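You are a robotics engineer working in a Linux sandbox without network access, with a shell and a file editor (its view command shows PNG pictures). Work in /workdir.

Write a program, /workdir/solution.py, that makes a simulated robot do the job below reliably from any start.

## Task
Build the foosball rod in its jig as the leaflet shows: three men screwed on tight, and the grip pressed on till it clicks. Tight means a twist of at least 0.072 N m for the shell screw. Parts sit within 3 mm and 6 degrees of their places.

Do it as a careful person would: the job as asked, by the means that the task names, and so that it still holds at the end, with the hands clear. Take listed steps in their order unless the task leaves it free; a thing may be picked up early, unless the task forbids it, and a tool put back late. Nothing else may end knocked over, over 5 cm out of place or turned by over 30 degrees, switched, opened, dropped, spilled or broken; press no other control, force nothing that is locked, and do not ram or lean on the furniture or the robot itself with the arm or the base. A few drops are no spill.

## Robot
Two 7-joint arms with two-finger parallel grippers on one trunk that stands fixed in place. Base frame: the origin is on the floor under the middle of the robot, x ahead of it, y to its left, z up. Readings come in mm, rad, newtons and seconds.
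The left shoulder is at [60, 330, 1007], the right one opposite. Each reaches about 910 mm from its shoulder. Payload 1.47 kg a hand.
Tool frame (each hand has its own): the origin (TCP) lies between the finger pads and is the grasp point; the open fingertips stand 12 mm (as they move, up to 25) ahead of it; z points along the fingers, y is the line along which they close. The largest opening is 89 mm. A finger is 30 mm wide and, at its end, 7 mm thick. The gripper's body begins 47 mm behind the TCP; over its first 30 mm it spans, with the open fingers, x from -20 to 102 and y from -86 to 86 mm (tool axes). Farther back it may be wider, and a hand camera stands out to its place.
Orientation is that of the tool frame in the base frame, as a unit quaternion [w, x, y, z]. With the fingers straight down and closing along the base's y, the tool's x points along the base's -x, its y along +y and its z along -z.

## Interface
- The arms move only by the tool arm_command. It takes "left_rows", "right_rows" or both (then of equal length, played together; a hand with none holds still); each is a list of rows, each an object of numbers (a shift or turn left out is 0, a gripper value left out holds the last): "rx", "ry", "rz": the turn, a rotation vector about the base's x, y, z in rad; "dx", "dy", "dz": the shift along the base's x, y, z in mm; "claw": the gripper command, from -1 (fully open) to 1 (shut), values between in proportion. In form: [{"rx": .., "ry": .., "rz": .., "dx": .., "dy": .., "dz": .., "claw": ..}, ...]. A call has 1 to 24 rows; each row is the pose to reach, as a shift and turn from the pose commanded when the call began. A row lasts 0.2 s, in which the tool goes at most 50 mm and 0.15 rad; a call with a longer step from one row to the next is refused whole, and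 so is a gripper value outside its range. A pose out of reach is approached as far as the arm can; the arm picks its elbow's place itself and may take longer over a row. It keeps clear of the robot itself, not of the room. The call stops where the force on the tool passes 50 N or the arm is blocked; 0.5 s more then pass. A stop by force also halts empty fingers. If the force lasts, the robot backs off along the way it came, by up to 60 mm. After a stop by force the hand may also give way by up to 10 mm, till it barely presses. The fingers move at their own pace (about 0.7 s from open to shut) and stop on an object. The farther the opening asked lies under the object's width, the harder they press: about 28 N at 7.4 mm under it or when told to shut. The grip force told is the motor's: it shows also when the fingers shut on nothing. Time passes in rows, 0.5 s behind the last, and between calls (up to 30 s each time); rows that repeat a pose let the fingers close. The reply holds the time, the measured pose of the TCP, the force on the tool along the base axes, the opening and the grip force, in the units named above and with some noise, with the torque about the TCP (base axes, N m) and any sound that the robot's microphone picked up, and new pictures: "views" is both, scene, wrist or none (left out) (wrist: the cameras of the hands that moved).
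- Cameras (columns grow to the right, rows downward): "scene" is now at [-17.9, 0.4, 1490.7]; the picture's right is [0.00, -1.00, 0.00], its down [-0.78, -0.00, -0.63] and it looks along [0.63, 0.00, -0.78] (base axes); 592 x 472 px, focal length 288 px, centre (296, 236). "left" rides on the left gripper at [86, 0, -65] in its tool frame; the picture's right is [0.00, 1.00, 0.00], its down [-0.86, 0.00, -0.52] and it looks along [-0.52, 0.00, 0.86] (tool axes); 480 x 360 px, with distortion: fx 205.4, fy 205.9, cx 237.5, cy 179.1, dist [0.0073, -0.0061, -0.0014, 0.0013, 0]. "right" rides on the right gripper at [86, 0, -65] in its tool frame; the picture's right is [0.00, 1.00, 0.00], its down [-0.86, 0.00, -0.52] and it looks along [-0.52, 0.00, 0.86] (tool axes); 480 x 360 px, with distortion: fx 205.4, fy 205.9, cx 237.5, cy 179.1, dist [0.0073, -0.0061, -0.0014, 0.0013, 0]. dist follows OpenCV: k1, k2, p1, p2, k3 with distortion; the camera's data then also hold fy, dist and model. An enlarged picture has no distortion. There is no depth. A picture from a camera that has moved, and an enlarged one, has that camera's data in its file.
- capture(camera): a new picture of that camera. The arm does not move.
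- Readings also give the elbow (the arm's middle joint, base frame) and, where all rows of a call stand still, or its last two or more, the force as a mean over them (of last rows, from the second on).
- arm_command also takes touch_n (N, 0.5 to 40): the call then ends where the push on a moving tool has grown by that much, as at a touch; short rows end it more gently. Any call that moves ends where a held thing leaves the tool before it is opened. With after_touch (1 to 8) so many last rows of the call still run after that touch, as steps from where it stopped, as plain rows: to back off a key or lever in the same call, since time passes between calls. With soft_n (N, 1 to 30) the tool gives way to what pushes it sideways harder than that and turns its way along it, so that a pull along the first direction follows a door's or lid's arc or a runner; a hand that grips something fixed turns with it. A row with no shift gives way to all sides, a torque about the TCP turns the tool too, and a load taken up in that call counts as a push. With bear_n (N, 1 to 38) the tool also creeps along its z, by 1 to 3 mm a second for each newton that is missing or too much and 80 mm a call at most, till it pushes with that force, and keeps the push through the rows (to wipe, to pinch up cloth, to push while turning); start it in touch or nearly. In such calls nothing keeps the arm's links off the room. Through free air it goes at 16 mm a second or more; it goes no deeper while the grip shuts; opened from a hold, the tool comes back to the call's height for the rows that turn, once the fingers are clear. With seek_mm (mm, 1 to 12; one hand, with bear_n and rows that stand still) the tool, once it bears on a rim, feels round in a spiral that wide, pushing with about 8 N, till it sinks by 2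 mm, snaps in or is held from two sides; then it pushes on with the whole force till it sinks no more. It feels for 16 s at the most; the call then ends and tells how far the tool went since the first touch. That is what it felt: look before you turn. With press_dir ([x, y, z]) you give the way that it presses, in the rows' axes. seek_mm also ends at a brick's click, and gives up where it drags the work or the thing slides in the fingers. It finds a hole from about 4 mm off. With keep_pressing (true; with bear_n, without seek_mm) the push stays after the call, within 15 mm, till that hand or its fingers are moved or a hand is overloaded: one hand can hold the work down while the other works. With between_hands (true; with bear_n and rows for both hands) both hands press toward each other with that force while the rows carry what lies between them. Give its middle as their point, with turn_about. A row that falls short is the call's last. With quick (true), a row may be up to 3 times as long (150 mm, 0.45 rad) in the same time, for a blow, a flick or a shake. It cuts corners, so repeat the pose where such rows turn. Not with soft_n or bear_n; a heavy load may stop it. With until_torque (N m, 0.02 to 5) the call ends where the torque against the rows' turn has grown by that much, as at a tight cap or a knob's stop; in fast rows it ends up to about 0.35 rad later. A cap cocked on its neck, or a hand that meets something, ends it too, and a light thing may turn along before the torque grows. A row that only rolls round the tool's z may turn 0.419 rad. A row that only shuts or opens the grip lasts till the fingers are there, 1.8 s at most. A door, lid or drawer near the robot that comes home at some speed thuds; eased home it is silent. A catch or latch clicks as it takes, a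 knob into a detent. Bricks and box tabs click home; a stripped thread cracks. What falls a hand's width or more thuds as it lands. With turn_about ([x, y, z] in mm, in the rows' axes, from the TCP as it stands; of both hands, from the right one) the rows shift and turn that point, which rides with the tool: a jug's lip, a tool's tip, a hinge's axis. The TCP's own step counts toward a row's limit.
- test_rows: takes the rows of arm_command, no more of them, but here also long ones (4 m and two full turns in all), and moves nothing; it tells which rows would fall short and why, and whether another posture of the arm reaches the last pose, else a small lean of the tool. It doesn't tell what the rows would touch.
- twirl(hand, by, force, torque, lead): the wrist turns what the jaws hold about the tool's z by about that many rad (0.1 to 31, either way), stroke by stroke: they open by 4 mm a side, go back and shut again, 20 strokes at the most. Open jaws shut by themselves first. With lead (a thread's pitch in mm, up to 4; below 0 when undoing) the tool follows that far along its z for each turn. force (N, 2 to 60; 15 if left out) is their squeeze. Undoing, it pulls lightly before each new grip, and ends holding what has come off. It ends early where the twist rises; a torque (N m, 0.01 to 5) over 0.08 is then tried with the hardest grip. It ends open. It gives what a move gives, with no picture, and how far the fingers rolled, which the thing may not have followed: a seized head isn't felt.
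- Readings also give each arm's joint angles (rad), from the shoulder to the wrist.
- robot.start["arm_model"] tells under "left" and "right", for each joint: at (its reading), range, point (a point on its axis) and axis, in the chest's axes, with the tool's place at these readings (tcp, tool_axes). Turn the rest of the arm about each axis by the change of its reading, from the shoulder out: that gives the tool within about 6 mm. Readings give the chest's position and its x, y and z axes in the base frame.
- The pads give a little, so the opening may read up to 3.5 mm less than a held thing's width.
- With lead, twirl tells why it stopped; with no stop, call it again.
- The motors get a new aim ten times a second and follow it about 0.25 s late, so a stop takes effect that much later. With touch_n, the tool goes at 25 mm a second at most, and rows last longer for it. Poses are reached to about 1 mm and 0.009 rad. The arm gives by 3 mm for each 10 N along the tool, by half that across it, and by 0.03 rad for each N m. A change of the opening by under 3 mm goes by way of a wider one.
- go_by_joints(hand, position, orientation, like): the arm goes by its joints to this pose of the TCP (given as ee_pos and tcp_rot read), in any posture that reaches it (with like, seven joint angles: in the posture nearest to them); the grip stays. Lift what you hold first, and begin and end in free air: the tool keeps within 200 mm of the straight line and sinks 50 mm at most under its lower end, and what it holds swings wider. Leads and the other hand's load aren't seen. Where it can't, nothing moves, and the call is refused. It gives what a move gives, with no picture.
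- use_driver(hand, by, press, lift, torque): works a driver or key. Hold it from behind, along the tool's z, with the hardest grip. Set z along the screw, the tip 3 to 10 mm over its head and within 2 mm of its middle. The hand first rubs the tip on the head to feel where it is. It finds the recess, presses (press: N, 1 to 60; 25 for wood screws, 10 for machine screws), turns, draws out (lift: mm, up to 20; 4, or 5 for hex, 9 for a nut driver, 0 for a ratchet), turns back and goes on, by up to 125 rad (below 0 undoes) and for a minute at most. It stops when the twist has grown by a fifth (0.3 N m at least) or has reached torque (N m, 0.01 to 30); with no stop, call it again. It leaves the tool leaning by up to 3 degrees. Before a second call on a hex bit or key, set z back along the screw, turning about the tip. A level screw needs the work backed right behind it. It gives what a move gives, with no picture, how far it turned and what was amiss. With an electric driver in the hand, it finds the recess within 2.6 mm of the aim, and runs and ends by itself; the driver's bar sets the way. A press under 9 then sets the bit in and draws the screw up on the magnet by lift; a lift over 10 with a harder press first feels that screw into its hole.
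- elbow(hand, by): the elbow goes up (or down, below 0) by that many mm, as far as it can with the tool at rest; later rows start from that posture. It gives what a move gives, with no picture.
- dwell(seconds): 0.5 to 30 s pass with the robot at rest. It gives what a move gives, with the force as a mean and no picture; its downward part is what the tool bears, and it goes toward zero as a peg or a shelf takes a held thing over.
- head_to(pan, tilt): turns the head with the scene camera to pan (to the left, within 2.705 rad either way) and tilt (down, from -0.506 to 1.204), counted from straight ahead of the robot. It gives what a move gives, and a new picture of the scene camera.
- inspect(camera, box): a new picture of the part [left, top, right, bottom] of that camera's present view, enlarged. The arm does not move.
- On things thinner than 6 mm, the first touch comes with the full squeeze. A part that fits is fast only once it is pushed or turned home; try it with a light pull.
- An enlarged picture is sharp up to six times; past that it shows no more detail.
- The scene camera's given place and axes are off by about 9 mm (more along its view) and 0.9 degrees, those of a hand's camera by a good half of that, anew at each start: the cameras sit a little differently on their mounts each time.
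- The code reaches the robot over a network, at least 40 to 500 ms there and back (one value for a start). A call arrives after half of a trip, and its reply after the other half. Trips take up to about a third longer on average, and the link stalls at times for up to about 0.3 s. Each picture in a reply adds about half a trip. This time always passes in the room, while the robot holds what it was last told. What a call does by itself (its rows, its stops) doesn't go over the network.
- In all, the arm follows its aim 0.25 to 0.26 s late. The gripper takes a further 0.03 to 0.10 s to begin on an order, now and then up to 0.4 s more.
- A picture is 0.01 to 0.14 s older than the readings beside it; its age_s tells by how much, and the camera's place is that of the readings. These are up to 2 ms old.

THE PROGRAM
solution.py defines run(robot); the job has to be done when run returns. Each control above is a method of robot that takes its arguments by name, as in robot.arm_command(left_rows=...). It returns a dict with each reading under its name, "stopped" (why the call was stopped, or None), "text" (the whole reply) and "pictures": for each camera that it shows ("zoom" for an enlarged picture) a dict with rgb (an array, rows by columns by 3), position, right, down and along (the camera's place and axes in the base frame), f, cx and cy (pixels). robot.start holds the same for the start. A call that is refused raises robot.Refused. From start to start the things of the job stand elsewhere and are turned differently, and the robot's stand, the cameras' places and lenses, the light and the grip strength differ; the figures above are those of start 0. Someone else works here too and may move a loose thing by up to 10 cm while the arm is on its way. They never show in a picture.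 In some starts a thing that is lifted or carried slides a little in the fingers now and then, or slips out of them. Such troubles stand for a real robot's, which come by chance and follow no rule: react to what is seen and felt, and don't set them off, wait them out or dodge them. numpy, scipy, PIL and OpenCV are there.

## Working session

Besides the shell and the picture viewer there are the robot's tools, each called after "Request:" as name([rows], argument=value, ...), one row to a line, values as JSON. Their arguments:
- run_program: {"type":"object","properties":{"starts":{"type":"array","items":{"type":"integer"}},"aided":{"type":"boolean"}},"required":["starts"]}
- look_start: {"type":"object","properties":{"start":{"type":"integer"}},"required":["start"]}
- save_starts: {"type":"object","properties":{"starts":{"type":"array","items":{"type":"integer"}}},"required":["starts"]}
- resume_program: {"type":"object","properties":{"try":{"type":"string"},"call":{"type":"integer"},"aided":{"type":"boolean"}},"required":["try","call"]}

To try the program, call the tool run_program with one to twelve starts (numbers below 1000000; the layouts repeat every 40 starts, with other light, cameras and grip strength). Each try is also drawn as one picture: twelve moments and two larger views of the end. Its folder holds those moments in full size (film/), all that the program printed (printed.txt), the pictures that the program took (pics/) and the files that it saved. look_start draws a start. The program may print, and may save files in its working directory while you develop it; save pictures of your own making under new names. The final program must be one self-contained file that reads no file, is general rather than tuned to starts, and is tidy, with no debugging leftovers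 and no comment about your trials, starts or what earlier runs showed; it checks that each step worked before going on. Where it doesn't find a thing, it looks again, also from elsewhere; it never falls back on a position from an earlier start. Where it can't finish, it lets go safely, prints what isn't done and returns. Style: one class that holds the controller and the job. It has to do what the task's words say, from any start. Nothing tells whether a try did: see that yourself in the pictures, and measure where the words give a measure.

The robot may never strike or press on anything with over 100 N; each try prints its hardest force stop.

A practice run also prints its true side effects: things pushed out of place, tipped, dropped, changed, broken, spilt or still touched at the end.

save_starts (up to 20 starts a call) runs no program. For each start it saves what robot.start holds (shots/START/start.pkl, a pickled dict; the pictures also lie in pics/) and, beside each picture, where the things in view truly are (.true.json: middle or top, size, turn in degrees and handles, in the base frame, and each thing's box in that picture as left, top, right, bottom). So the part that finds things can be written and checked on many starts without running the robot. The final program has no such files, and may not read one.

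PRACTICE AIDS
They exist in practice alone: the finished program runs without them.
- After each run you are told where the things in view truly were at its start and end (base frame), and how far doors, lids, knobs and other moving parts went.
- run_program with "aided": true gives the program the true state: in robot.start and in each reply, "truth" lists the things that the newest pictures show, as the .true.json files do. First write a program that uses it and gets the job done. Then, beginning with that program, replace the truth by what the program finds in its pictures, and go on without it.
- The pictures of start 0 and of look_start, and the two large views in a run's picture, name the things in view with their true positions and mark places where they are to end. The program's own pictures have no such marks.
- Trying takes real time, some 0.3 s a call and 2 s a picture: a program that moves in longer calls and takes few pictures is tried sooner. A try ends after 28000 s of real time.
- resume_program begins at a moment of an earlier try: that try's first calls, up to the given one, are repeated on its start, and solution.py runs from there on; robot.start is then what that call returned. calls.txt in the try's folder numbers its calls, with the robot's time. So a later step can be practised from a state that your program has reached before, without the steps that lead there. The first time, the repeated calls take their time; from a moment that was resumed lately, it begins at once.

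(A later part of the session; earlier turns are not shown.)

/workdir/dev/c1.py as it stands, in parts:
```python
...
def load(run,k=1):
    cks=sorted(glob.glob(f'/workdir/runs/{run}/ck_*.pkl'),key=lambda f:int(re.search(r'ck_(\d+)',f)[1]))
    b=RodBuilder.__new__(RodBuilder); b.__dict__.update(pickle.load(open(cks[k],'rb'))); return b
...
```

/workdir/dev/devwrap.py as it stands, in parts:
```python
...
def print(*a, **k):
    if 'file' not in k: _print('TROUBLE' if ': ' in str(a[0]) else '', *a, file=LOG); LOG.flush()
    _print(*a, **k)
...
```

```bash
cd /workdir; sed -n 361,702p dev/p4_job.py
```

```text
        """Moves aside what the rod would cover or hem in."""
        rod = apply(self.rod_home(), CLOUDS["rod"])
        for thing in self.loose("front", "grip", "screw"):
            x, y, z = self.in_jig(apply(thing.pose, CLOUDS[thing.kind])).T
            distance = np.abs(x[np.abs(y) < ROD_LENGTH / 2 + 12]).min(initial=99)
            if distance < (32 if z.max() > 2 else 13) or distance < 40 and not self.plan(
                    thing, square=False, obstacles=np.vstack([self.obstacles(but=thing), rod])):
                self.set_aside([thing], goals=self.goals_of(thing.kind))

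    def rod_grasp(self, hand, rod, roll):
        """Where along the rod a hand has most room: its poses where the rod lies and in the jig."""
        obstacles, options = self.obstacles(but=rod), []
        for along in np.arange(310, 391, 10) * SIDE[hand]:
            tools = [place @ pose((along, 0, 0), tool_axes((hand == "right") * np.pi, (-angle, 0, 0)))
                     @ pose((0, 0, 8.5 - finger_reach(2 * ROD_RADIUS)))
                     for place, angle in ((rod.pose, roll), (self.rod_home(), 0))]
            room = min(self.clearance(tools[0], 34, obstacles), self.clearance(tools[1], 26, obstacles))
            if min(reach_margin(hand, tool) for tool in tools) > 15:
                options.append((min(room, 8) - abs(abs(along) - 340) / 100, tools))
        return max(options, key=lambda option: option[0], default=(None, None))[1]

    def lay_rod(self):
        self.make_room()
        rod, along = self.loose("rod")[0], self.jig[:3, 1]
        for roll in np.arange(0, 0.6, 0.06):
            grasps = {hand: self.rod_grasp(hand, rod, roll) for hand in HANDS}
            if all(grasps.values()):
                break
        else:
            raise Trouble("the rod is out of reach")
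        starts, ends = ({hand: grasps[hand][i] for hand in HANDS} for i in (0, 1))

        def both(poses, shift):
            return {hand: shifted(poses[hand], shift) for hand in HANDS}

        for hand in HANDS:
            self.travel(hand, raised(hand, starts[hand], 50), 36, alone=False)
        seen = self.refit("left", "bumper", rod.pose, (8, 2, 0.5, 0.001, 0.001, 0.001), 16)
        if seen.share < 0.5 or gap(seen.pose, rod.pose) > 5:
            raise Trouble("the rod is not where it was")
        self.go(both(starts, UP * 20), step=15, hold=1)
        for hand in HANDS:
            self.settle(hand, shifted(starts[hand], UP * 20), 1.0)
        self.move(starts, step=5, touch_n=5)
        if any(gap(self.tool(hand), starts[hand]) > 5 for hand in HANDS):
            raise Trouble("the fingers landed on something at the rod")
        for hand in HANDS:
            self.settle(hand, starts[hand], 0.7)
        self.set_opening(0, *HANDS)
        if any(abs(self.opening(hand) - 2 * ROD_RADIUS) > 3 for hand in HANDS):
            raise Trouble("the fingers did not get the rod")
        for hand in HANDS:
            self.held[hand] = Record(kind="rod", pose=rod.pose, in_hand=inverse(self.tool(hand)) @ rod.pose,
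                                     gripped_width=self.opening(hand))
        self.go(both(starts, UP * 38), step=10)
        self.go(both(ends, UP * 28 - along * 8), step=15)
        self.go(both(ends, UP * 10 - along * 8), step=8, hold=1)
        if not self.move(both(ends, UP * 10 + along * 20), step=1.5, touch_n=4):
            raise Trouble("the rod does not meet the stop")
        ends = {hand: shifted(ends[hand], along * (along @ (self.tool(hand) - ends[hand])[:3, 3] - 0.4)) for hand in HANDS}
        for hand in HANDS:
            self.settle(hand, shifted(ends[hand], UP * 8), 0.6)
        self.move(both(ends, -UP * 2), step=1.5, touch_n=5)
        self.held = dict.fromkeys(HANDS)
        self.set_opening(26, *HANDS)
        self.go({hand: shifted(self.tool(hand), UP * 50) for hand in HANDS}, step=15)
        seen = self.refit("left", "bumper", self.rod_home(), (8, 2, 2, 0.001, 0.001, 0.001), 8)
        if seen.share < 0.5 or gap(seen.pose, self.rod_home()) > 4:
            raise Trouble("the rod does not lie in the grooves against the stop")
        rod.pose, rod.done = self.rod_home(), True

    # ------------------------------------------------------------------ screws

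    def screw_goals(self, nest):
        hole = apply(self.home(nest), HOLE)
        return [(0, pose(hole - UP * 8, turn(UP * angle) @ STANDING)) for angle in np.arange(12) * np.pi / 6]

    def locate_hole(self, hand, nest):
        """The top of a man's screw hole, as this hand's camera sees it."""
        seen = self.refit(hand, "front", shifted(self.home(nest), UP * 0.7), (1.5, 1.5, 0.05, 0.001, 0.001, 0.02), 6)
        if seen.share < 0.5:
            raise Trouble("the man is not to be seen in his nest")
        return apply(seen.pose, HOLE)

    def stand_over(self, nest):
        """Takes the nearer hand over a man's screw hole; gives that hand and the hole."""
        hole = apply(self.home(nest), HOLE)
        tools = {hand: pose(hole + UP * finger_reach(17), tool_axes(outward(hand, hole))) for hand in HANDS}
        hand = max(HANDS, key=lambda hand: reach_margin(hand, tools[hand]))
        self.travel(hand, raised(hand, tools[hand], 35), 30)
        return hand, self.locate_hole(hand, nest)

    def insert_screw(self, nest):
        plan = self.fetch("screw", goals=self.screw_goals(nest))
        hand, screw = plan.hand, plan.thing
        self.carry(hand, shifted(plan.goal, UP * 16))
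        self.look_in_hand(hand)
        self.slide_in(hand, pose(self.locate_hole(hand, nest) - UP * 12, plan.goal[:3, :3]), -UP, 12.0)
        self.let_go(hand)
        hand, hole = self.stand_over(nest)
        if not -6 < self.feel_height(hand, hole + UP * (SCREW_LENGTH - SHELL_THICK), 3) < 6:
            raise Trouble("the screw does not stand in its hole")
        screw.done = True

    def run_down(self, nest):
        """Turns a screw down to the shell with the fingers."""
        hand, hole = self.stand_over(nest)
        hole[2] += self.feel_height(hand, hole, 3, opening=17)
        tool = pose(hole + UP * finger_reach(17), tool_axes(outward(hand, hole)))
        for index, (clear, by, lead) in enumerate([(5.0, 18.8, 0.6), (3.0, 18.8, 0.5)] + [(1.5, 9.0, 0.01)] * 4):
            self.go({hand: shifted(tool, UP * 16)}, opening=17, hold=2)
            self.go({hand: shifted(tool, UP * clear)}, step=4)
            self.settle(hand, shifted(tool, UP * clear), 0.6, axes=(0.7, 0.7, 1))
            firm = {"force": 60, "torque": 0.1} if index >= 2 else {}
            seated = self.call("twirl", hand=hand, by=by, lead=lead, **firm)["stopped"]
            self.nudge(hand, UP * 15)
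            self.go({hand: shifted(tool, UP * 20)})
            if seated or index >= 2:
                proud = self.feel_height(hand, hole, 3) - HEAD_HEIGHT
                if proud < 0.7 and (seated or index >= 3):
                    break
        if not -1.5 < proud < 1.2:
            raise Trouble("the screw's head has not come down on the shell")

    def driver_tip(self, hand):
        return apply(self.held_pose(hand), DRIVER_TIP)

    def twist_felt(self, hand, head):
        """The torque that the screw puts up against the screwdriver; a high one is read several times."""
        values = []
        while True:
            arm = (head - self.tool(hand)[:3, 3]) / 1000
            values.append(self.readings[hand + "_ft_torque"][2] - np.cross(arm, self.force(hand))[2])
            if len(values) == 6 or abs(np.mean(values)) < 0.4 * TWIST:
                return np.mean(values)
            self.call("dwell", seconds=0.5)

    def turn_driver(self, hand, head, angle):
        """Circles clockwise round a screw while pressing the screwdriver into it."""
        angles = np.linspace(0, angle, int(abs(angle) / 0.04) + 2)[1:]
        self.call("arm_command", **{hand + "_rows": [make_row(pose(), flat((0, 0, 0), -a)) for a in angles]},
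                  bear_n=10, press_dir=[0, 0, -1], keep_pressing=True,
                  turn_about=(head - self.tool(hand)[:3, 3]).tolist())
        self.check_load()

    def sweep(self, hand, head, last):
        """Turns the screw until the fingers point to an azimuth; tells whether it became tight on the way."""
        twist = 0.0
        for _ in range(14):
            left = wrap(azimuth_of(self.tool(hand)) - last)
            if left < 0.08 or twist >= TWIST:
                break
            self.turn_driver(hand, head, min(left, 0.3 if twist < 0.7 * TWIST else 0.2))
            if np.linalg.norm(self.driver_tip(hand) - head) > 7 or np.hypot(*self.force(hand)[:2]) > 5:
                break
            twist = self.twist_felt(hand, head)
        if twist > 0.4 * TWIST:
            self.turn_driver(hand, head, -min(twist / WIND_UP, 0.2))
        return twist >= TWIST

    def set_driver(self, hand, nest, azimuth):
        """Sets the screwdriver's tip into the screw's recess, and gives that place."""
        driver, head = self.held[hand], apply(self.home(nest), HOLE) + UP * HEAD_HEIGHT
        for _ in range(3):
            self.circle(hand, apply(self.jig, (-55, nest + 70 * (-np.sign(nest) or SIDE[hand]), 42)), outward(hand, head))
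            self.look_in_hand(hand)
            blade = self.refit(hand, "blade", self.held_pose(hand), (0.1, 0.3, 0.3, 0.001, 0.012, 0.012), 2.5)
            if blade.share > 0.6:
                driver.in_hand = inverse(self.tool(hand)) @ blade.pose
            self.circle(hand, head + UP * 12, azimuth)
            head = self.locate_hole(hand, nest) + UP * HEAD_HEIGHT
            self.circle(hand, head + UP * 5, azimuth)
            self.settle(hand, driving_pose(driver.in_hand, head + UP * 4, azimuth), 0.5, apply(driver.in_hand, DRIVER_TIP))
            self.nudge(hand, -UP * 14, step=1, touch_n=3)
            early = self.driver_tip(hand)[2] - head[2]
            if abs(early) < 2.5:
                return head
            driver.in_hand = driver.in_hand @ pose((early * (1 if early > 0 else 0.5), 0, 0))
            self.nudge(hand, UP * 14)
        raise Trouble("the screwdriver's tip does not find the screw")

    def draw_driver(self, hand, head):
        """Takes the push off and lifts the tip out of the recess, rocking it where it sticks."""
        clear = self.driver_tip(hand)[2] + 4.5
        self.nudge(hand, UP * 16, step=2, touch_n=3)
        for _ in range(8):
            if self.driver_tip(hand)[2] > clear:
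                return
            slack = np.clip(self.twist_felt(hand, head) / WIND_UP, -0.15, 0.15)
            rows = [make_row(pose(), flat(UP * 0.35 * i, slack * min(i / 3, 1) + 0.04 * np.sin(i * np.pi / 3)))
                    for i in range(1, 25)]
            self.call("arm_command", **{hand + "_rows": rows}, touch_n=3,
                      turn_about=(head - self.tool(hand)[:3, 3]).tolist())
        raise Trouble("the screwdriver sticks in the screw")

    def hold_upright(self, hand, head, upright):
        """Swings the screwdriver between lying level and standing high over a screw."""
        heading = outward(hand, head)
        standing = driving_pose(self.held[hand].in_hand, head + UP * 65, heading)
        level = pose(standing[:3, 3] - turn(UP * heading)[:, 0] * 120, tool_axes(heading))
        if upright:
            self.travel(hand, level)
            self.swing_to(hand, standing, wrist_bend=-0.7)
        else:
            self.nudge(hand, UP * 25, step=8)
            self.circle(hand, head + UP * 45, heading)
            self.swing_to(hand, level)

    def circle(self, hand, tip, azimuth):
        """Brings the upright screwdriver's tip to a point, with the hand going round it."""
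        start, first, in_hand = self.driver_tip(hand), azimuth_of(self.tool(hand)), self.held[hand].in_hand
        change = wrap(azimuth - first)
        count = min(int(max(abs(change) / 0.1, np.linalg.norm(tip - start) / 15)) + 3, 23)
        self.follow(hand, [driving_pose(in_hand, start + share * (tip - start), first + share * change)
                           for share in np.r_[np.linspace(0, 1, count + 1)[1:], 1]])
        self.check_load()

    def tighten(self, nest):
        head = apply(self.home(nest), HOLE) + UP * HEAD_HEIGHT
        spans = {hand: driving_span(hand, head) for hand in HANDS}
        hands = [hand for hand in HANDS if spans[hand] > min(max(spans.values()), 1.0) - 0.07]
        plan = self.fetch("driver", hands=hands)
        hand, driver, heading = plan.hand, plan.thing, outward(plan.hand, head)
        self.hold_upright(hand, head, True)
        try:
            for _ in range(SWEEPS):
                head = self.set_driver(hand, nest, heading + spans[hand])
                tight = self.sweep(hand, head, heading - spans[hand])
                self.draw_driver(hand, head)
                if tight:
                    break
            else:
                raise Trouble("the screw does not get tight")
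            self.locate_hole(hand, nest)
        finally:
            if self.held[hand]:
                self.hold_upright(hand, head, False)
        tool = self.driver_home @ inverse(driver.in_hand)
        reachable = within_reach(hand, tool) and self.clearance(tool, HANDLE_WIDTH + 8, self.obstacles()) > 0.5
        self.put_down(hand, self.driver_home if reachable else driver.pose)

    def return_driver(self):
        if self.driver_home is not None:
            plan = self.fetch("driver", goals=[(0, self.driver_home)], square=False)
            self.put_down(plan.hand, plan.goal)

    # -------------------------------------------------------------------- grip

    def find_mouth(self, grip):
        """Looks at the grip's ends, and turns its frame so that x points to the open one."""
        contrasts = [0.1, 0.1]
        for index in (0, 1):
            end = flat((0, 0, 0), index * np.pi) @ pose((GRIP_LENGTH / 2, 0, 0))
            hand = self.view_from((grip.pose @ end)[:3, 3], (grip.pose @ end)[:3, 0], 190)
            if hand:
                view = self.look_closely(hand, grip)
                contrasts[index] = bore_contrast(view, grip.pose @ end)
        if contrasts[0] == contrasts[1]:
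            raise Trouble("the grip's open end is not to be seen")
        grip.pose = grip.pose @ flat((0, 0, 0), np.argmax(contrasts) * np.pi)

    def press_grip(self):
        rod = self.rod_home()
        along, mouth = rod[:3, 0], (GRIP_LENGTH / 2, 0, 0)
        for grip in self.find("grip"):
            self.find_mouth(grip)
        plan = self.fetch("grip", goals=self.goals_of("grip"))
        hand, grip = plan.hand, plan.thing
        self.carry(hand, plan.goal)
        self.look_in_hand(hand)
        self.slide_in(hand, plan.goal @ pose((20, 0, 0)), along, 11.0, mouth)
        self.heard = ""
        self.nudge(hand, along * (GRIP_DEPTH - 14), step=4, touch_n=8)
        for _ in range(8):
            if self.heard or -self.force(hand) @ along > 22:
                break
            self.nudge(hand, along * 3, step=1)
        depth = apply(inverse(rod), apply(self.held_pose(hand), mouth))[0] + ROD_LENGTH / 2
        self.nudge(hand, -along * max(-self.force(hand) @ along, 0) * 0.2)
        if not self.heard and not self.nudge(hand, -along * (depth + 15), step=4, touch_n=8):
            raise Trouble("the grip has not clicked home")
        self.let_go(hand)
        if depth < GRIP_DEPTH - 5:
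            raise Trouble("the grip sticks part of the way")
        grip.done = True

    # --------------------------------------------------------------------- job

    def prepare(self):
        self.park(*HANDS)
        self.locate_jig()
        for hand in HANDS:
            self.calibrate(hand)
        self.survey()

    def free_hands(self):
        """Puts back whatever the hands hold and lifts them clear."""
        for hand in HANDS:
            if self.held[hand]:
                self.put_down(hand, self.held[hand].pose)
            elif self.readings[hand + "_grasp_force"] > 5 and self.opening(hand) > 3:
                self.set_opening(self.opening(hand) + 8, hand)
                self.nudge(hand, UP * 45, step=10)

    def attempt(self, name, step):
        for tries in range(ATTEMPTS):
            try:
                if tries:
                    self.free_hands()
                    if self.jig is not None:
                        self.survey()
                step()
                return True
            except (Trouble, self.robot.Refused) as trouble:
                print(f"{name}: {trouble}")
        return False

    def steps(self):
        right, middle, left = ((name, nest) for name, nest in zip(("right", "middle", "left"), NESTS))
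        yield "finding the jig", self.prepare
        for name, nest in (left, middle, right):
            yield f"the {name} back shell", partial(self.seat_shell, "back", nest)
        yield "the rod", self.lay_rod
        for name, nest in (right, middle, left):
            yield f"the {name} front shell", partial(self.seat_shell, "front", nest)
        for name, nest in (middle, left, right):
            yield f"inserting the {name} screw", partial(self.insert_screw, nest)
            yield f"running down the {name} screw", partial(self.run_down, nest)
            yield f"tightening the {name} screw", partial(self.tighten, nest)
        yield "putting the screwdriver back", self.return_driver
        yield "the grip", self.press_grip

    def run(self):
        steps = list(self.steps())
        while steps and self.attempt(*steps[0]):
            steps.pop(0)
        try:
            self.free_hands()
            self.park(*HANDS)
        except (Trouble, self.robot.Refused) as trouble:
            print(f"clearing the hands: {trouble}")
        print("Not done: " + "; ".join(name for name, _ in steps) if steps else "The rod is built.")
```

```bash
cd /workdir; cat dev/devwrap.py; cat dev/xfull.py; cat dev/x14.py; cat dev/mk.sh; cat dev/c1.py; cat dev/ed.py; ls; ls runs | tail -20
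```

```text
# ---- development only
import pickle, sys, time, traceback, json
np.set_printoptions(suppress=True, precision=2, linewidth=200)
def note(*a):
    print(*a, file=LOG); LOG.flush()
class Spy:
    def __init__(s, robot, n=0):
        s.r, s.n, s.start, s.Refused = robot, n, robot.start, robot.Refused
    def __getattr__(s, name):
        f = getattr(s.r, name)
        def g(**k):
            try:
                o = f(**k)
            except s.Refused as e:
                note('   REFUSED', name, e); raise
            s.n += 1
            hs = [h for h in HANDS if (h + '_rows' in k or k.get('hand') == h) and h + '_ee_pos' in o]
            opts = {a: b for a, b in k.items() if 'rows' not in a}
            t = ' '.join(f"{h[0]}x{len(k.get(h+'_rows',[]))} {np.round(o[h+'_ee_pos'],1).tolist()} F{o[h+'_contact_force']} T{o[h+'_ft_torque']} w{o[h+'_gripper_width']} g{o[h+'_grasp_force']}" + (f" q{np.round(o[h+'_joint angles'],2).tolist()}" if len(k.get(h+'_rows',[]))>5 else '') for h in hs)
            extra = [l for l in o['text'].split('\n') if not l.startswith(('left_', 'right_', 'time:', 'chest', 'head pan', 'stopped', 'left joints allow', 'right joints allow')) and l != o.get('stopped')] if name not in ('inspect', 'capture', 'head_to') else ''
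            note(f"   #{s.n} t{o.get('time',0):.0f} {name.replace('arm_command','')} {opts or ''} {t}", 'STOP:' + o['stopped'].replace('the force on the tool changed by as much as was asked','touch')[:160] if o.get('stopped') else '', ' | '.join(extra)[:400])
            return o
        return g
def checkpoint(b, tag=''):
    d = {k: v for k, v in b.__dict__.items() if k not in ('robot','steps')}
    d['readings'] = {k: v for k, v in d['readings'].items() if k != 'pictures'}
    pickle.dump(d, open(f'ck_{b.robot.n}.pkl', 'wb')); note('CHECKPOINT', b.robot.n, tag)
def make_builder(robot, resume=None):
    global LOG
    LOG = open('log.txt', 'w')
    if resume:
        import glob
        b = RodBuilder.__new__(RodBuilder)
        b.__dict__.update(pickle.load(open(glob.glob(f'/workdir/runs/{resume[0]}*/ck_{resume[1]}.pkl')[0], 'rb')))
        b.robot = Spy(robot, resume[1]); b.readings.update(robot.start)
        return b
    return RodBuilder(Spy(robot))
def debug_fit(view, kind, guess, place, share, b):
    im = view.rgb.copy(); pts, n = outline(view, MODELS[kind], place)
    for p in project(view, apply(place, pts)): cv2.circle(im, tuple(np.round(p*16).astype(int)), 10, (0,255,0), -1, cv2.LINE_AA, 4)
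    cv2.imwrite(f'fit_{b.robot.n:04d}.jpg', im[..., ::-1])
    pickle.dump((view, kind, guess, place, b.jig), open(f'fit_{b.robot.n:04d}.pkl', 'wb'))
    d = inverse(guess) @ place
    note(f'FIT {kind} {share:.2f} moved', d[:3,3], np.round(turn_vector(d[:3,:3])*1000).astype(int), 'in jig', np.round(b.in_jig(place[:3,3]),1))
def spy_on(name, after=None, before=None):
    f = getattr(RodBuilder, name)
    def g(b, *a, **k):
        if before: before(b, *a, **k)
        o = f(b, *a, **k)
        if after: after(b, o, *a, **k)
        return o
    setattr(RodBuilder, name, g)
spy_on('refit', lambda b, o, hand, kind, guess, *a, **k: debug_fit(o.view, kind, guess, o.pose, o.share, b))
spy_on('slide_in', lambda b, o, hand, place, way, *a, **k: note('SLID short', round(way @ (place - b.held_pose(hand))[:3,3], 2), b.in_jig(b.held_pose(hand)[:3,3])))
spy_on('tuck_in', lambda b, o, hand, home: note('TUCKED', apply(inverse(home), b.held_pose(hand)[:3,3])))
spy_on('find_mouth', lambda b, o, grip: note('MOUTH toward', b.jig[:3,:3].T @ grip.pose[:3,0]))
spy_on('draw_driver', lambda b, o, hand, head: note('DRAWN'))
spy_on('feel_height', lambda b, o, *a, **k: note('HEIGHT', round(o, 2)))
spy_on('twist_felt', lambda b, o, hand, head: note('TWIST', round(o, 3), 'tip', b.in_jig(apply(b.held_pose(hand), DRIVER_TIP)), 'az', round(np.arctan2(b.tool(hand)[1,2], b.tool(hand)[0,2]), 2)))
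spy_on('survey', lambda b, o: note('SURVEY', [(t.kind, *np.round(b.in_jig(middle_of(t))[:2]).astype(int).tolist(), round(float(t.share), 2)) for t in b.things if not t.done and hasattr(t, 'share')], len(b.clutter)))
spy_on('calibrate', lambda b, o, hand: note('CAL', b.jig[:3,3], round(yaw_of(b.jig), 4), b.mount_error[hand]*[1,1,1,1000,1000,1000]))
spy_on('pick', before=lambda b, p: note('PICK', p.thing.kind, p.hand, round(p.cost, 1), 'at', np.round(b.in_jig(middle_of(p.thing))), 'to', np.round(b.in_jig(p.goal[:3,3]))))
spy_on('attempt', before=lambda b, name, step: (checkpoint(b, f'== {name} (real {time.time()-T0:.0f} s)')))
T0 = time.time()
_print = print
def print(*a, **k):
    if 'file' not in k: _print('TROUBLE' if ': ' in str(a[0]) else '', *a, file=LOG); LOG.flush()
    _print(*a, **k)
def run_from(robot, resume=None, first=None, last=None):
    b = make_builder(robot, resume)
    if first or last:
        steps = list(b.steps()); names = [n for n, _ in steps]
        steps = steps[names.index(first) if first else 0:names.index(last)+1 if last else None]
        b.steps = lambda: steps
    try:
        b.run()
    except Exception:
        print(traceback.format_exc())
    return b
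def shot(b, hand, head, tag):
    v=b.look(hand,head+corners(*[(-12,12)]*3)); c=np.round(project(v,head)).astype(int)
    o=np.clip(c-(60,75),0,(360,240)); im=cv2.resize(v.rgb[o[1]:o[1]+120,o[0]:o[0]+120],None,fx=2,fy=2,interpolation=cv2.INTER_CUBIC)
    tip=apply(b.held_pose(hand),DRIVER_TIP)
    for p,c in ((tip,(0,255,0)),(head,(0,255,255))):
        q=(project(v,p)-o+.5)*2-.5; cv2.circle(im,tuple(np.round(q).astype(int)),2,c,-1)
    cv2.imwrite(f'shot_{b.robot.n:04d}.png',im[...,::-1])
    tr=[(x['centre'],x['yaw']) for x in b.readings.get('truth',[]) if 'shell screw' in x['name'] and np.linalg.norm((x['centre']-head)[:2])<6]
    note(tag,'tip-head',tip-head,tr)
spy_on('set_driver', lambda b, o, hand, nest, az: shot(b, hand, o, 'SET'))
spy_on('sweep', lambda b, o, hand, head, az: shot(b, hand, head, 'SWEPT'))
_bc = bore_contrast
def bore_contrast(view, end):
    c = _bc(view, end); note('BORE', round(c, 2), end[:3,0], round(unit(view.position-end[:3,3])@end[:3,0], 2)); return c
ATTEMPTS, SWEEPS = 3, 4
def run(robot):
    run_from(robot)
ATTEMPTS = 3
def run(robot):
    b = make_builder(robot)
    def topple():
        plan = b.fetch('screw', goals=b.screw_goals(0.0)); hand = plan.hand
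        b.nudge(hand, UP * 10)
        b.held[hand] = None
        b.call('arm_command', **{hand + '_rows': [make_row(pose(), pose((-4, 0, 0)), 30), make_row(pose(), pose((-8, 0, 0)), 30)]})
        b.call('dwell', seconds=3)
        b.survey()
        note('POSES', [(is_standing(t.pose), b.in_jig(t.pose[:3, 3]).round(), round(yaw_of(t.pose), 2)) for t in b.loose('screw')])
        for t in b.loose('screw'):
            if is_standing(t.pose): t.done = True
    def relay():
        d = b.find('driver')[0]
        b.set_aside([d], hands=['left'])
        plan = b.fetch('driver', hands=['left']); b.put_down(plan.hand, plan.goal)
    steps = [('prep', b.prepare), ('mouth', lambda: b.find_mouth(b.find('grip')[0])),
             ('back', partial(b.seat_shell, 'back', 0.0)), ('front', partial(b.seat_shell, 'front', 0.0)),
             ('relay', relay), ('return', b.return_driver), ('topple', topple), ('insert', partial(b.insert_screw, 0.0))]
    b.steps = lambda: steps
    try:
        b.run()
    except Exception:
        print(traceback.format_exc())
#!/bin/bash
cd /workdir/dev; cat p1_geo.py <(echo; echo) p2_models.py p3_core.py $( [ -f p4_job.py ] && echo p4_job.py ) devwrap.py $1 > ../solution.py; python3 -c "import ast;ast.parse(open('/workdir/solution.py').read())"
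import pickle,glob,re,sys
src=''.join(open(f'/workdir/dev/{p}.py').read() for p in ('p1_geo','p2_models','p3_core','p4_job'))
exec(src)
np.set_printoptions(suppress=True,precision=2,linewidth=200)
def load(run,k=1):
    cks=sorted(glob.glob(f'/workdir/runs/{run}/ck_*.pkl'),key=lambda f:int(re.search(r'ck_(\d+)',f)[1]))
    b=RodBuilder.__new__(RodBuilder); b.__dict__.update(pickle.load(open(cks[k],'rb'))); return b
if __name__=='__main__':
  for s in (0,1,3,5,6,7,8,9):
    b=load(f'031_start{s}')
    print('start',s,b.jig[:3,3],round(yaw_of(b.jig)*1000,1))
    for cam in HANDS:
        r=[(project(make_view(p,b.mount_error[c]),apply(b.jig,LABELS[i]))-px)/pixels_per_mm(make_view(p),apply(b.jig,LABELS[i])) for c,p,i,px in b.sightings if c==cam]
        print('  ',cam,b.mount_error[cam]*[1,1,1,1e3,1e3,1e3],'n',len(r),'res mm',np.linalg.norm(r,axis=1))
def sub(path, old, new, count=1):
    s=open(path).read()
    assert s.count(old)>=1, (path, old)
    assert count!=1 or s.count(old)==1, ('many', old)
    open(path,'w').write(s.replace(old,new))
def block(path, start, end, new):
    s=open(path).read()
    i=s.index(start); j=s.index(end,i) if end else len(s)
    open(path,'w').write(s[:i]+new+s[j:])
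P1,P2,P3,P4=('/workdir/dev/'+p for p in ('p1_geo.py','p2_models.py','p3_core.py','p4_job.py'))
dev
pics
runs
shots
solution.py
start0
033_start0
033_start7
033_start8
033_start9
034_start1
034_start6
034_start8
034_start9
035_start10
035_start11
035_start12
035_start13
035_start14
035_start15
035_start16
035_start17
035_start18
035_start19
035_start20
035_start21
```

```bash
cd /workdir; ls runs/035_start20 | head -20; ls runs/035_start20 | wc -l; ls runs/035_start20/pics | head; cat dev/lg.py; python3 - <<'E'
import json,glob
f=sorted(glob.glob('/workdir/shots/0/*scene*.true.json')+glob.glob('/workdir/shots/0/pics/*scene*.true.json'))
print(f)
for t in json.load(open(f[0])) if isinstance(json.load(open(f[0])),list) else json.load(open(f[0])).values(): print(str(t)[:300])
E
df -h /workdir | tail -1
```

```text
calls.txt
ck_0.pkl
ck_113.pkl
ck_143.pkl
ck_168.pkl
ck_198.pkl
ck_228.pkl
ck_254.pkl
ck_283.pkl
ck_321.pkl
ck_384.pkl
ck_409.pkl
ck_440.pkl
ck_515.pkl
ck_63.pkl
ck_86.pkl
film
film.png
fit_0066.jpg
fit_0066.pkl
110
000_left.json
000_left.png
000_right.json
000_right.png
000_scene.json
000_scene.png
004_scene.json
004_scene.png
005_zoom.json
005_zoom.png
import sys,re,glob
# lg.py RUN [from to [brief]]
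for f in sorted(glob.glob(f'/workdir/runs/{sys.argv[1]}*/log.txt')):
  a,b=(int(sys.argv[2]),int(sys.argv[3])) if len(sys.argv)>3 else (0,1e9)
  brief=len(sys.argv)<4 or len(sys.argv)>4
  n=0; print('#####',f)
  for l in open(f):
    m=re.match(r'\s+#(\d+)',l)
    if m: n=int(m.group(1))
    if l.startswith('CHECKPOINT'): n=int(l.split()[1])
    if not a<=n<=b or 'inspect' in l: continue
    if brief and m and not re.search('STOP(?!.*touch)|reach|heard|sound|twirl|seek',l): continue

    l=re.sub(r"go_by_joints \{'hand': '(\w+)'.*?\}",r'joints',l)
    l=re.sub(r"'turn_about': \[[^\]]*\]",'',l); l=re.sub(r"'press_dir': \[[^\]]*\]",'',l)
    l=l.replace(', ',',').replace('stopped in ','').replace("; the rest was not run",'').replace("; the commanded pose now lies on the row's line,as far along as the tool got",'')
    l=re.sub(r'\s+',' ',l).replace('[ ','[')
    print((l.strip() if m else f'[{n}] '+l.strip())[:400 if 'twirl' in l or 'seek' in l or 'SURVEY' in l else 210])
['/workdir/shots/0/pics/000_scene.true.json']
0.0
[{'name': 'foosball man back shell', 'centre': [520.0, 106.0, 749.0], 'size': [32.0, 121.0, 18.0], 'yaw': 156.0, 'tilt': 0, 'foot_top_z': [740.0, 758.0], 'box': [242, 237, 277, 255]}, {'name': 'foosball man front shell', 'centre': [576.0, -665.0, 746.0], 'size': [32.0, 121.0, 13.0], 'yaw': -164.0, '
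/dev/vda        252G  3.8G   78G   5% /
```

View /workdir/start0/pics/000_scene.png

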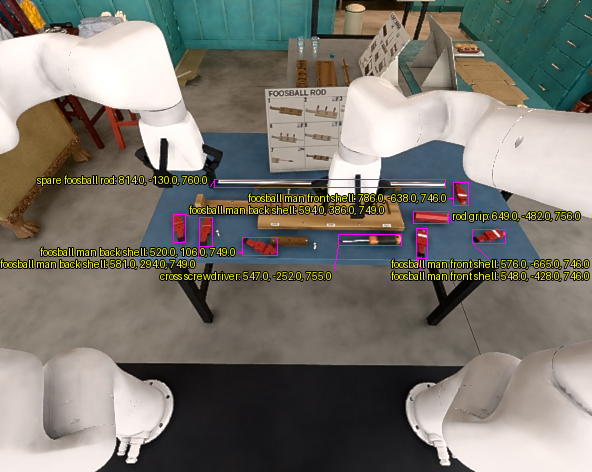

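```bash
cd /workdir; python3 dev/lg.py 035_start10 | head -70
```

```text
##### /workdir/runs/035_start10/log.txt
[0] CHECKPOINT 0 == finding the jig (real 0 s)
[27] CAL [642.98 -79.73 757.88] 0.0021 [-2.15 3.14 1.17 5.05 -3.52 -7.23]
[50] CAL [643.05 -79.46 758.03] 0.0029 [1.41 -6.18 -5.73 8.56 0.01 3.8 ]
[55] SURVEY [('driver',-150,-118,0.75),('back',-112,377,1.0),('back',-164,498,1.0),('grip',49,-354,1.0),('back',-121,290,0.99),('front',-111,-299,0.98),('front',-73,-439,0.98),('front',-127,-523,0.94),('screw',87,19,0.72),('screw',-199,160,0.71),('screw',60,307,0.66)] 7529
[55] CHECKPOINT 55 == the left back shell (real 68 s)
[55] PICK back left 0.1 at [-112. 377. -10.] to [0. 190. 12.]
[58] FIT back 1.00 moved [1.48 -0.17 -0.17] [0 -1 -1] in jig [-98.3 374. -5.8]
[69] FIT back 0.97 moved [-0.82 -0.04 -2.28] [-1 -75 2] in jig [-0.5 125. 41.5]
[76] TUCKED [0.72 -0.22 0.03]
[79] FIT back 0.93 moved [0.72 0.09 -0.17] [-4 -14 0] in jig [0.7 190.1 12.2]
[79] CHECKPOINT 79 == the middle back shell (real 95 s)
[79] PICK back left 0.5 at [-121. 290. -10.] to [0. 0. 12.]
[83] FIT back 1.00 moved [0.96 0.01 0.01] [0 -1 0] in jig [-108.1 290.4 -5.6]
[94] FIT back 0.99 moved [-0.44 0.2 -0.51] [0 -1 1] in jig [-0.8 65. 41.3]
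[104] TUCKED [0.18 0.06 -0.39]
[107] FIT back 0.95 moved [0.44 0.03 -0.25] [-3 -13 0] in jig [0.4 0. 12.1]
[107] CHECKPOINT 107 == the right back shell (real 125 s)
[107] PICK back left 0.5 at [-164. 498. -10.] to [-58. 112. 12.]
[111] FIT back 0.99 moved [0.32 1.12 -0.01] [0 -2 -3] in jig [-164.9 485.6 -5.6]
[124] PICK back right 0.2 at [-58. 100. 8.] to [0. -190. 12.]
[129] FIT back 1.00 moved [0.54 -0.16 -0.45] [0 -2 -1] in jig [-57.8 112.5 11.9]
[139] FIT back 1.00 moved [-0.38 0.52 -0.13] [0 8 1] in jig [0.1 -124.3 43. ]
[147] TUCKED [-0.24 0.28 -0.48]
[150] FIT back 0.94 moved [-0.06 0.43 0.02] [2 -17 1] in jig [-0.1 -189.6 12.4]
[150] CHECKPOINT 150 == the rod (real 180 s)
[150] PICK grip right 0.8 at [49. -354. -2.] to [70. -420. -2.]
[154] FIT grip 0.83 moved [0.43 0.36 0.24] [0 1 0] in jig [49.5 -354.9 -2.3]
[171] FIT bumper 0.80 moved [-0.5 -0.94 -0.8 ] [0 1 0] in jig [121.9 -0.5 1.2]
[188] FIT bumper 0.88 moved [-1.62 0.19 -0.37] [0 0 1] in jig [-0.2 -0.2 12. ]
[188] CHECKPOINT 188 == the right front shell (real 222 s)
[188] PICK front right 0.0 at [-73. -439. -13.] to [0. -190. 12.]
[194] FIT front 1.00 moved [-0.75 -0.72 0.3 ] [0 1 -4] in jig [-62.1 -443.8 -17.7]
[204] FIT front 0.98 moved [-0.09 0.41 0.28] [0 16 7] in jig [0.8 -123.4 42.2]
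[332] TROUBLE the right front shell: the front shell does not slide into its place
[342] SURVEY [('driver',-150,-118,0.75),('grip',71,-417,1.0),('front',-111,-299,0.98),('front',-72,-438,0.97),('front',-127,-523,0.94),('screw',-199,160,0.7),('screw',88,19,0.62),('screw',60,308,0.62)] 7529
[342] PICK front right 0.0 at [-72. -438. -13.] to [0. -190. 12.]
[345] FIT front 1.00 moved [-0.48 -0.67 0.28] [0 1 -2] in jig [-60.8 -442.7 -17.7]
[355] FIT front 0.96 moved [-0.18 0.51 0.1 ] [0 23 4] in jig [2.4 -123.9 41.6]
[363] SLID short 1.69 [-0.11 -189.23 14.09]
[366] FIT front 0.95 moved [0.19 0.66 0.89] [-12 -4 -1] in jig [0.2 -189.3 13.3]
[369] HEIGHT 0.23
[369] CHECKPOINT 369 == the middle front shell (real 411 s)
[369] PICK front right 0.1 at [-111. -299. -13.] to [0. 0. 12.]
[373] FIT front 1.00 moved [-0.62 0.24 0.19] [0 1 -2] in jig [-99.2 -303. -17.8]
[383] FIT front 0.97 moved [-0.08 0.34 -2.22] [0 41 4] in jig [-0.5 -65.2 40.7]
[389] SLID short 1.19 [-0.07 -0.64 13.59]
[392] FIT front 0.94 moved [-0.07 -0.79 0.7 ] [7 0 5] in jig [-0.1 -0.8 13.1]
[395] HEIGHT 0.23
[395] CHECKPOINT 395 == the left front shell (real 435 s)
[395] PICK front right 0.6 at [-127. -523. -13.] to [0. 190. 12.]
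[399] FIT front 1.00 moved [-1.21 0.2 0.33] [0 1 -7] in jig [-114.9 -521.9 -17.7]
[408] FIT front 0.98 moved [0.14 0.33 0.27] [0 10 0] in jig [-0.4 126.8 43.6]
[413] SLID short 1.47 [0.86 190.07 13.87]
[416] FIT front 0.94 moved [-0.03 0.08 0.81] [3 -6 -2] in jig [-0. 190.1 13.2]
[419] HEIGHT 0.38
[419] CHECKPOINT 419 == inserting the middle screw (real 459 s)
[419] PICK screw right 0.0 at [-199. 160. -1.] to [-19. 0. 17.]
[423] FIT screw 0.87 moved [-0.03 1.23 -0.44] [0 0 0] in jig [-199.1 161. -18. ]
[433] FIT shank 0.93 moved [-0.02 0.06 0.34] [0 -4 1] in jig [-20.3 1. 32.5]
[434] FIT front 0.85 moved [0.79 -0.08 0. ] [0 0 9] in jig [0.8 -0.1 13.1]
[441] SLID short -2.16 [-18.56 -0.46 11.34]
[445] FIT front 0.81 moved [0.13 -0.09 -0. ] [0 0 9] in jig [0.1 -0.1 13.1]
[448] HEIGHT -5.46
[448] CHECKPOINT 448 == running down the middle screw (real 485 s)
[450] FIT front 0.84 moved [-0.12 -0.1 0. ] [0 0 10] in jig [-0.1 -0.1 13.1]
[453] HEIGHT 0.53
#457 t726 twirl {'hand': 'right','by': 18.8,'lead': 0.6} rx0 [624.4,-80.0,811.5] F[0.5,0.1,-0.2] T[-0.03,0.01,-0.02] w14.9 g0.0 fingers rolled: 18.797 | strokes: 7
#464 t798 twirl {'hand': 'right','by': 18.8,'lead': 0.5} rx0 [624.9,-80.8,810.0] F[0.2,0.5,0.3] T[-0.01,0.0,-0.02] w14.8 g0.0 fingers rolled: 18.797 | strokes: 7
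#470 t820 twirl {'hand': 'right','by': 9.0,'lead': 0.01,'force': 60,'torque': 0.1} rx0 [623.9,-80.4,812.2] F[-0.4,-0.2,-0.4] T[-0.02,0.02,0.01] w12.7 g0.0 STOP:it turns too hard,or the strokes slip,at about 0.01 N m fingers rolled: 0.035 | strokes: 2Exception ignored on flushing sys.stdout:
BrokenPipeError: [Errno 32] Broken pipe
```

```bash
cd /workdir; cat dev/pk.py; python3 dev/pk.py 035 | head -40; grep -h "SLID" runs/035*/log.txt | awk '{print $3}' | tr '\n' ' '
```

```text
import sys,glob,re,collections
out=collections.defaultdict(list)
for f in sorted(glob.glob(f'/workdir/runs/{sys.argv[1]}*/log.txt')):
    n=0;m=0;kind=None;zs=[]
    for l in open(f):
        if l.startswith('PICK'): kind=l.split()[1]; n=m=0; zs=[]
        if "{'touch_n': 3}" in l and kind!='back': n+=1
        if "{'touch_n': 6}" in l: m+=1
        if "{'touch_n': 2.5}" in l and kind=='back': n+=1
        if l.startswith(('SLID','TUCKED')): out[kind].append(f"{n}{'+'*m}"+('/'+l.split()[2] if l[0]=='S' and kind=='front' else ''))
        if 'not slide' in l or 'not sink' in l: out[kind].append('FAIL')
for k,v in out.items(): print(k,' '.join(v))
back 1 1 1 1 2 1 1 1 1 1 1 1 1 1 1 1 1 1 1 1 1 1 1 1 1 3 1 1 1 1 1 1 1 1 1 1
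front FAIL 1/1.69 1/1.19 1/1.47 1/0.3 1/0.25 1/1.47 1/0.61 1/0.52 1+/0.11 1/1.23 1/0.32 1/1.63 1+/1.54 1/1.13 1/0.26 1/1.53 1/0.81 1/0.61 1/0.75 1/0.45 1/0.6 1+/1.29 1/1.42 1/1.15 1/0.73 1/1.67 1/0.64 1/0.21 1/0.46 2+/0.9 1/0.97 2++/2.34 1/1.39 1/1.65
screw 1 1 1 1 1 1 1 1 1 1 1 1 1 1 1 1 1 1 1 1 1 1 1 1 1 1 1 1 1
grip 1 1 1 1 1 1 1 1+ 1
1.69 1.19 1.47 -2.16 -0.8 -0.4 -1.96 0.3 0.25 1.47 0.61 0.52 0.11 -2.5 -2.7 -2.7 -1.24 1.23 0.32 1.63 -2.26 -2.27 -2.89 -2.11 1.54 1.13 0.26 -2.85 -2.65 -2.87 -2.1 1.53 0.81 0.61 0.75 -0.33 -2.39 -2.84 -2.9 0.45 0.6 1.29 -0.53 -0.53 -2.65 -2.42 1.42 1.15 0.73 -2.16 -2.29 2.15 -1.79 1.67 0.64 0.21 -0.31 -2.61 0.57 -1.52 0.46 0.9 0.97 -3.62 -1.17 2.34 1.39 1.65 -0.65 -0.46 -0.48 -1.89 
```

```bash
cd /workdir; python3 dev/lg.py 035_start10 200 262 | cut -c1-130; python3 dev/lg.py 035_start10 355 364 | cut -c1-130
```

```text
##### /workdir/runs/035_start10/log.txt
#200 t313 rx1 [557.2,-515.8,767.1] F[0.4,-0.6,0.6] T[0.03,-0.04,-0.03] w32.3 g28.2
#201 t314 rx3 [557.6,-516.0,792.3] F[0.6,-0.5,-0.6] T[0.04,-0.02,0.02] w32.3 g28.6
#202 t315 rx1 [557.8,-516.4,818.0] F[0.7,-1.0,-0.1] T[-0.02,0.01,-0.01] w32.3 g28.0
#203 t319 rx9 [618.2,-203.3,826.8] F[-0.6,-0.1,-0.8] T[0.01,0.01,-0.02] w32.3 g27.8 q[0.04,0.51,0.21,1.78,-0.14,0.87,0.31]
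[204] FIT front 0.98 moved [-0.09 0.41 0.28] [0 16 7] in jig [0.8 -123.4 42.2]
#205 t320 rx2 [616.9,-269.7,828.0] F[-0.6,-0.2,-0.3] T[-0.02,0.02,-0.04] w32.3 g28.0
#206 t322 rx3 [616.4,-271.5,806.8] F[-0.2,0.0,1.9] T[-0.02,-0.08,-0.02] w32.3 g27.7
#207 t324 rx2 [617.5,-269.5,803.9] F[0.4,-1.1,0.5] T[0.01,0.03,0.03] w32.3 g27.8
#208 t325 rx2 [617.5,-269.2,803.9] F[0.1,0.1,-0.4] T[-0.02,-0.03,-0.01] w32.3 g27.9
#209 t326 rx2 [617.3,-269.2,804.9] F[0.1,-0.9,-0.2] T[0.01,-0.02,0.01] w32.3 g27.3
#210 t328 {'touch_n': 3} rx8 [617.0,-270.1,802.4] F[0.4,-0.2,0.6] T[0.01,-0.11,0.01] w32.3 g27.6 q[-0.05,0.5,0.18,1.88,-0.13,0.75,
#211 t330 rx1 [615.9,-270.1,805.0] F[1.3,0.7,-0.3] T[-0.01,-0.05,0.0] w32.3 g27.7
#212 t331 rx2 [617.1,-269.9,805.0] F[0.2,0.3,0.0] T[0.02,0.01,0.0] w32.3 g27.7
#213 t333 {'touch_n': 3} rx8 [617.2,-268.9,802.1] F[0.2,0.7,1.3] T[0.01,-0.07,-0.02] w32.3 g28.0 q[-0.05,0.5,0.18,1.88,-0.13,0.75,
#214 t334 rx1 [616.0,-269.2,804.5] F[0.5,1.2,-0.2] T[-0.03,0.0,-0.03] w32.3 g27.6
#215 t335 rx2 [617.3,-268.5,805.8] F[0.1,-0.7,0.5] T[-0.05,0.0,0.0] w32.3 g28.1
#216 t336 rx2 [617.2,-268.5,805.7] F[-0.2,-0.3,0.7] T[0.03,-0.03,-0.02] w32.3 g27.9
#217 t338 {'touch_n': 3} rx8 [618.1,-268.9,802.6] F[-0.3,-0.6,2.0] T[-0.02,-0.07,-0.04] w32.3 g27.9 q[-0.05,0.51,0.18,1.87,-0.13,0
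#218 t339 rx1 [616.4,-268.7,804.6] F[0.5,-1.1,-0.5] T[-0.05,0.0,0.01] w32.3 g27.7
#219 t340 rx2 [616.4,-268.8,805.7] F[-0.2,-0.8,-0.1] T[0.01,0.03,0.01] w32.3 g27.8
#220 t341 rx2 [616.2,-268.7,805.0] F[1.6,0.2,-0.6] T[-0.02,-0.01,-0.01] w32.3 g28.4
#221 t343 {'touch_n': 3} rx8 [617.3,-268.7,802.3] F[-0.7,-0.1,1.8] T[-0.01,-0.1,-0.01] w32.3 g27.5 q[-0.05,0.5,0.18,1.87,-0.13,0.7
#222 t344 rx1 [616.6,-268.3,804.6] F[-0.4,-2.1,0.1] T[-0.03,0.02,-0.06] w32.3 g28.0
#223 t346 rx2 [616.8,-269.2,805.9] F[-0.2,-0.5,1.2] T[0.01,-0.01,-0.01] w32.3 g27.9
#224 t347 rx2 [616.7,-270.2,804.6] F[0.0,1.2,-0.4] T[0.06,-0.02,0.04] w32.3 g27.8
#225 t348 rx2 [615.8,-270.5,805.8] F[0.1,-0.4,0.5] T[-0.01,0.0,-0.01] w32.3 g27.5
#226 t350 {'touch_n': 3} rx8 [615.8,-270.3,802.4] F[0.7,0.1,1.6] T[-0.04,-0.15,0.03] w32.3 g28.0 q[-0.05,0.5,0.18,1.88,-0.13,0.75,
#227 t351 rx1 [615.3,-270.5,805.2] F[3.9,1.1,-0.5] T[0.01,-0.11,0.1] w32.3 g27.6
#228 t352 rx2 [615.5,-270.7,804.6] F[3.4,1.7,0.1] T[0.0,-0.04,0.03] w32.3 g28.0
#229 t353 rx2 [616.0,-271.1,804.5] F[1.7,2.4,-1.4] T[0.06,0.0,0.05] w32.3 g27.6
#230 t354 rx2 [617.6,-272.7,806.8] F[0.0,-0.1,0.3] T[0.04,0.03,-0.02] w32.3 g28.3
#231 t356 rx2 [617.4,-271.0,805.1] F[-0.7,0.5,0.2] T[0.04,-0.01,0.01] w32.3 g27.8
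#232 t357 {'touch_n': 3} rx8 [618.1,-270.6,802.4] F[-1.0,-0.5,1.5] T[0.02,-0.06,-0.03] w32.3 g27.5 q[-0.05,0.51,0.18,1.87,-0.13,0.
#233 t358 rx1 [618.0,-270.8,805.5] F[0.3,-0.3,-0.3] T[0.03,-0.01,-0.01] w32.3 g27.4
#234 t360 rx2 [618.0,-270.8,805.4] F[-0.2,-0.5,0.2] T[0.04,0.03,0.01] w32.3 g28.1
#235 t361 rx2 [618.1,-270.8,805.4] F[-0.5,0.3,-0.6] T[-0.02,0.01,-0.03] w32.3 g27.8
#236 t362 {'touch_n': 3} rx8 [617.8,-270.8,802.6] F[-1.3,0.4,1.4] T[0.0,-0.09,-0.01] w32.3 g27.9 q[-0.05,0.51,0.18,1.87,-0.13,0.76
#237 t364 rx1 [618.1,-270.6,804.3] F[-0.8,-0.9,-0.8] T[0.0,0.0,0.03] w32.3 g27.8
#238 t365 rx2 [618.1,-269.7,805.5] F[0.5,-0.3,0.2] T[0.01,0.03,-0.01] w32.3 g27.7
#239 t366 rx2 [618.1,-269.3,805.5] F[0.0,-1.3,-0.1] T[-0.02,-0.01,-0.03] w32.3 g27.7
#240 t367 {'touch_n': 3} rx8 [618.0,-269.0,805.4] F[0.0,-0.5,0.4] T[-0.03,-0.01,-0.03] w32.3 g27.9 q[-0.05,0.5,0.18,1.87,-0.13,0.7
#241 t368 rx1 [618.1,-269.0,805.5] F[-0.5,-1.4,-0.3] T[-0.04,0.02,-0.02] w32.3 g28.5
#242 t370 rx2 [618.1,-268.7,805.3] F[-0.6,-1.5,0.9] T[-0.07,-0.05,-0.08] w32.3 g28.1
#243 t371 rx2 [617.7,-268.3,803.9] F[0.5,-3.1,-1.3] T[-0.08,0.0,-0.12] w32.3 g27.9
#244 t372 rx2 [616.9,-268.1,804.2] F[1.4,-4.4,-0.3] T[-0.11,-0.01,-0.17] w32.3 g27.6
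#245 t373 rx2 [616.9,-268.1,804.3] F[0.5,-3.3,-0.5] T[-0.15,0.0,-0.14] w32.3 g27.8
#246 t374 rx2 [616.6,-267.2,805.0] F[-0.1,-5.1,0.3] T[-0.14,0.04,-0.21] w32.3 g27.7
#247 t376 rx2 [616.6,-267.1,805.2] F[0.2,-4.7,-0.6] T[-0.14,0.0,-0.24] w32.3 g28.2
#248 t377 rx2 [617.0,-266.9,805.2] F[-0.1,-5.2,0.5] T[-0.23,0.01,-0.27] w32.3 g27.4
#249 t378 rx2 [617.5,-267.0,805.3] F[-0.6,-6.7,-0.4] T[-0.2,0.01,-0.27] w32.3 g27.8
#250 t380 {'touch_n': 3} rx8 [617.8,-268.1,803.0] F[-0.8,-1.1,-0.4] T[-0.03,0.01,-0.05] w32.3 g27.5 q[-0.04,0.5,0.17,1.87,-0.13,0.
#251 t381 rx1 [617.6,-267.7,804.7] F[-0.6,-3.0,-0.5] T[-0.07,0.04,-0.11] w32.3 g27.9
#252 t382 rx2 [616.9,-266.9,806.5] F[-0.3,0.5,0.7] T[0.02,-0.09,0.01] w32.3 g27.6
#253 t383 rx2 [615.9,-268.4,805.0] F[2.8,-0.9,0.4] T[-0.05,-0.08,-0.02] w32.3 g28.1
#254 t384 rx2 [616.0,-268.3,805.0] F[0.8,-3.0,0.3] T[-0.09,-0.06,-0.09] w32.3 g27.4
#255 t385 rx2 [615.9,-268.3,804.9] F[1.8,-2.1,-0.3] T[-0.09,-0.08,-0.11] w32.3 g28.2
#256 t387 rx2 [615.9,-268.1,804.9] F[2.9,-3.1,0.8] T[-0.09,-0.09,-0.13] w32.3 g27.8
#257 t388 rx2 [615.8,-267.9,804.8] F[3.4,-3.9,0.1] T[-0.13,-0.08,-0.21] w32.3 g28.2
#258 t389 rx2 [616.0,-267.9,804.7] F[0.9,-4.8,1.2] T[-0.16,-0.07,-0.17] w32.3 g28.1
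#259 t390 rx2 [616.1,-267.5,804.6] F[0.2,-6.4,0.9] T[-0.19,-0.04,-0.26] w32.3 g27.9
#260 t392 {'touch_n': 3} rx8 [616.5,-268.1,802.5] F[-0.4,-0.8,0.6] T[0.01,-0.05,-0.04] w32.3 g28.1 q[-0.04,0.5,0.16,1.87,-0.13,0.7
#261 t393 rx1 [616.7,-267.8,805.7] F[-0.2,-0.4,-0.1] T[0.03,0.01,-0.02] w32.3 g28.3
#262 t394 rx2 [615.9,-268.5,804.8] F[0.7,-0.1,0.6] T[-0.03,-0.02,0.0] w32.3 g27.9
##### /workdir/runs/035_start10/log.txt
[355] FIT front 0.96 moved [-0.18 0.51 0.1 ] [0 23 4] in jig [2.4 -123.9 41.6]
#356 t515 rx2 [614.6,-271.2,826.9] F[0.0,-0.3,0.8] T[-0.03,0.03,-0.03] w31.9 g27.7
#357 t517 rx3 [618.6,-270.3,805.6] F[0.1,-0.2,0.7] T[-0.04,-0.01,0.01] w31.9 g28.0
#358 t518 rx2 [618.3,-270.6,804.4] F[-0.1,0.4,-0.4] T[-0.01,0.0,-0.03] w31.9 g27.9
#359 t519 rx2 [618.2,-269.5,804.4] F[-0.2,0.8,0.7] T[0.03,-0.01,-0.03] w31.9 g27.8
#360 t520 rx2 [617.2,-269.5,805.4] F[0.3,-0.4,-0.9] T[-0.03,-0.02,-0.02] w31.9 g28.2
#361 t521 rx2 [617.3,-270.6,805.1] F[-0.8,-0.2,-0.3] T[0.03,-0.04,0.01] w31.9 g27.7
#362 t523 rx2 [617.3,-269.6,805.0] F[-0.8,0.5,-0.2] T[0.01,-0.03,-0.01] w31.9 g27.7
#363 t525 {'touch_n': 3} rx8 [617.4,-269.2,798.0] F[-0.4,0.2,0.2] T[-0.02,0.06,0.01] w31.9 g27.9 q[-0.06,0.51,0.19,1.87,-0.14,0.74
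[363] SLID short 1.69 [-0.11 -189.23 14.09]
#364 t526 rx1 [617.2,-269.2,798.0] F[0.3,-0.2,-0.5] T[0.02,0.03,-0.02] w40.0 g0.0
```

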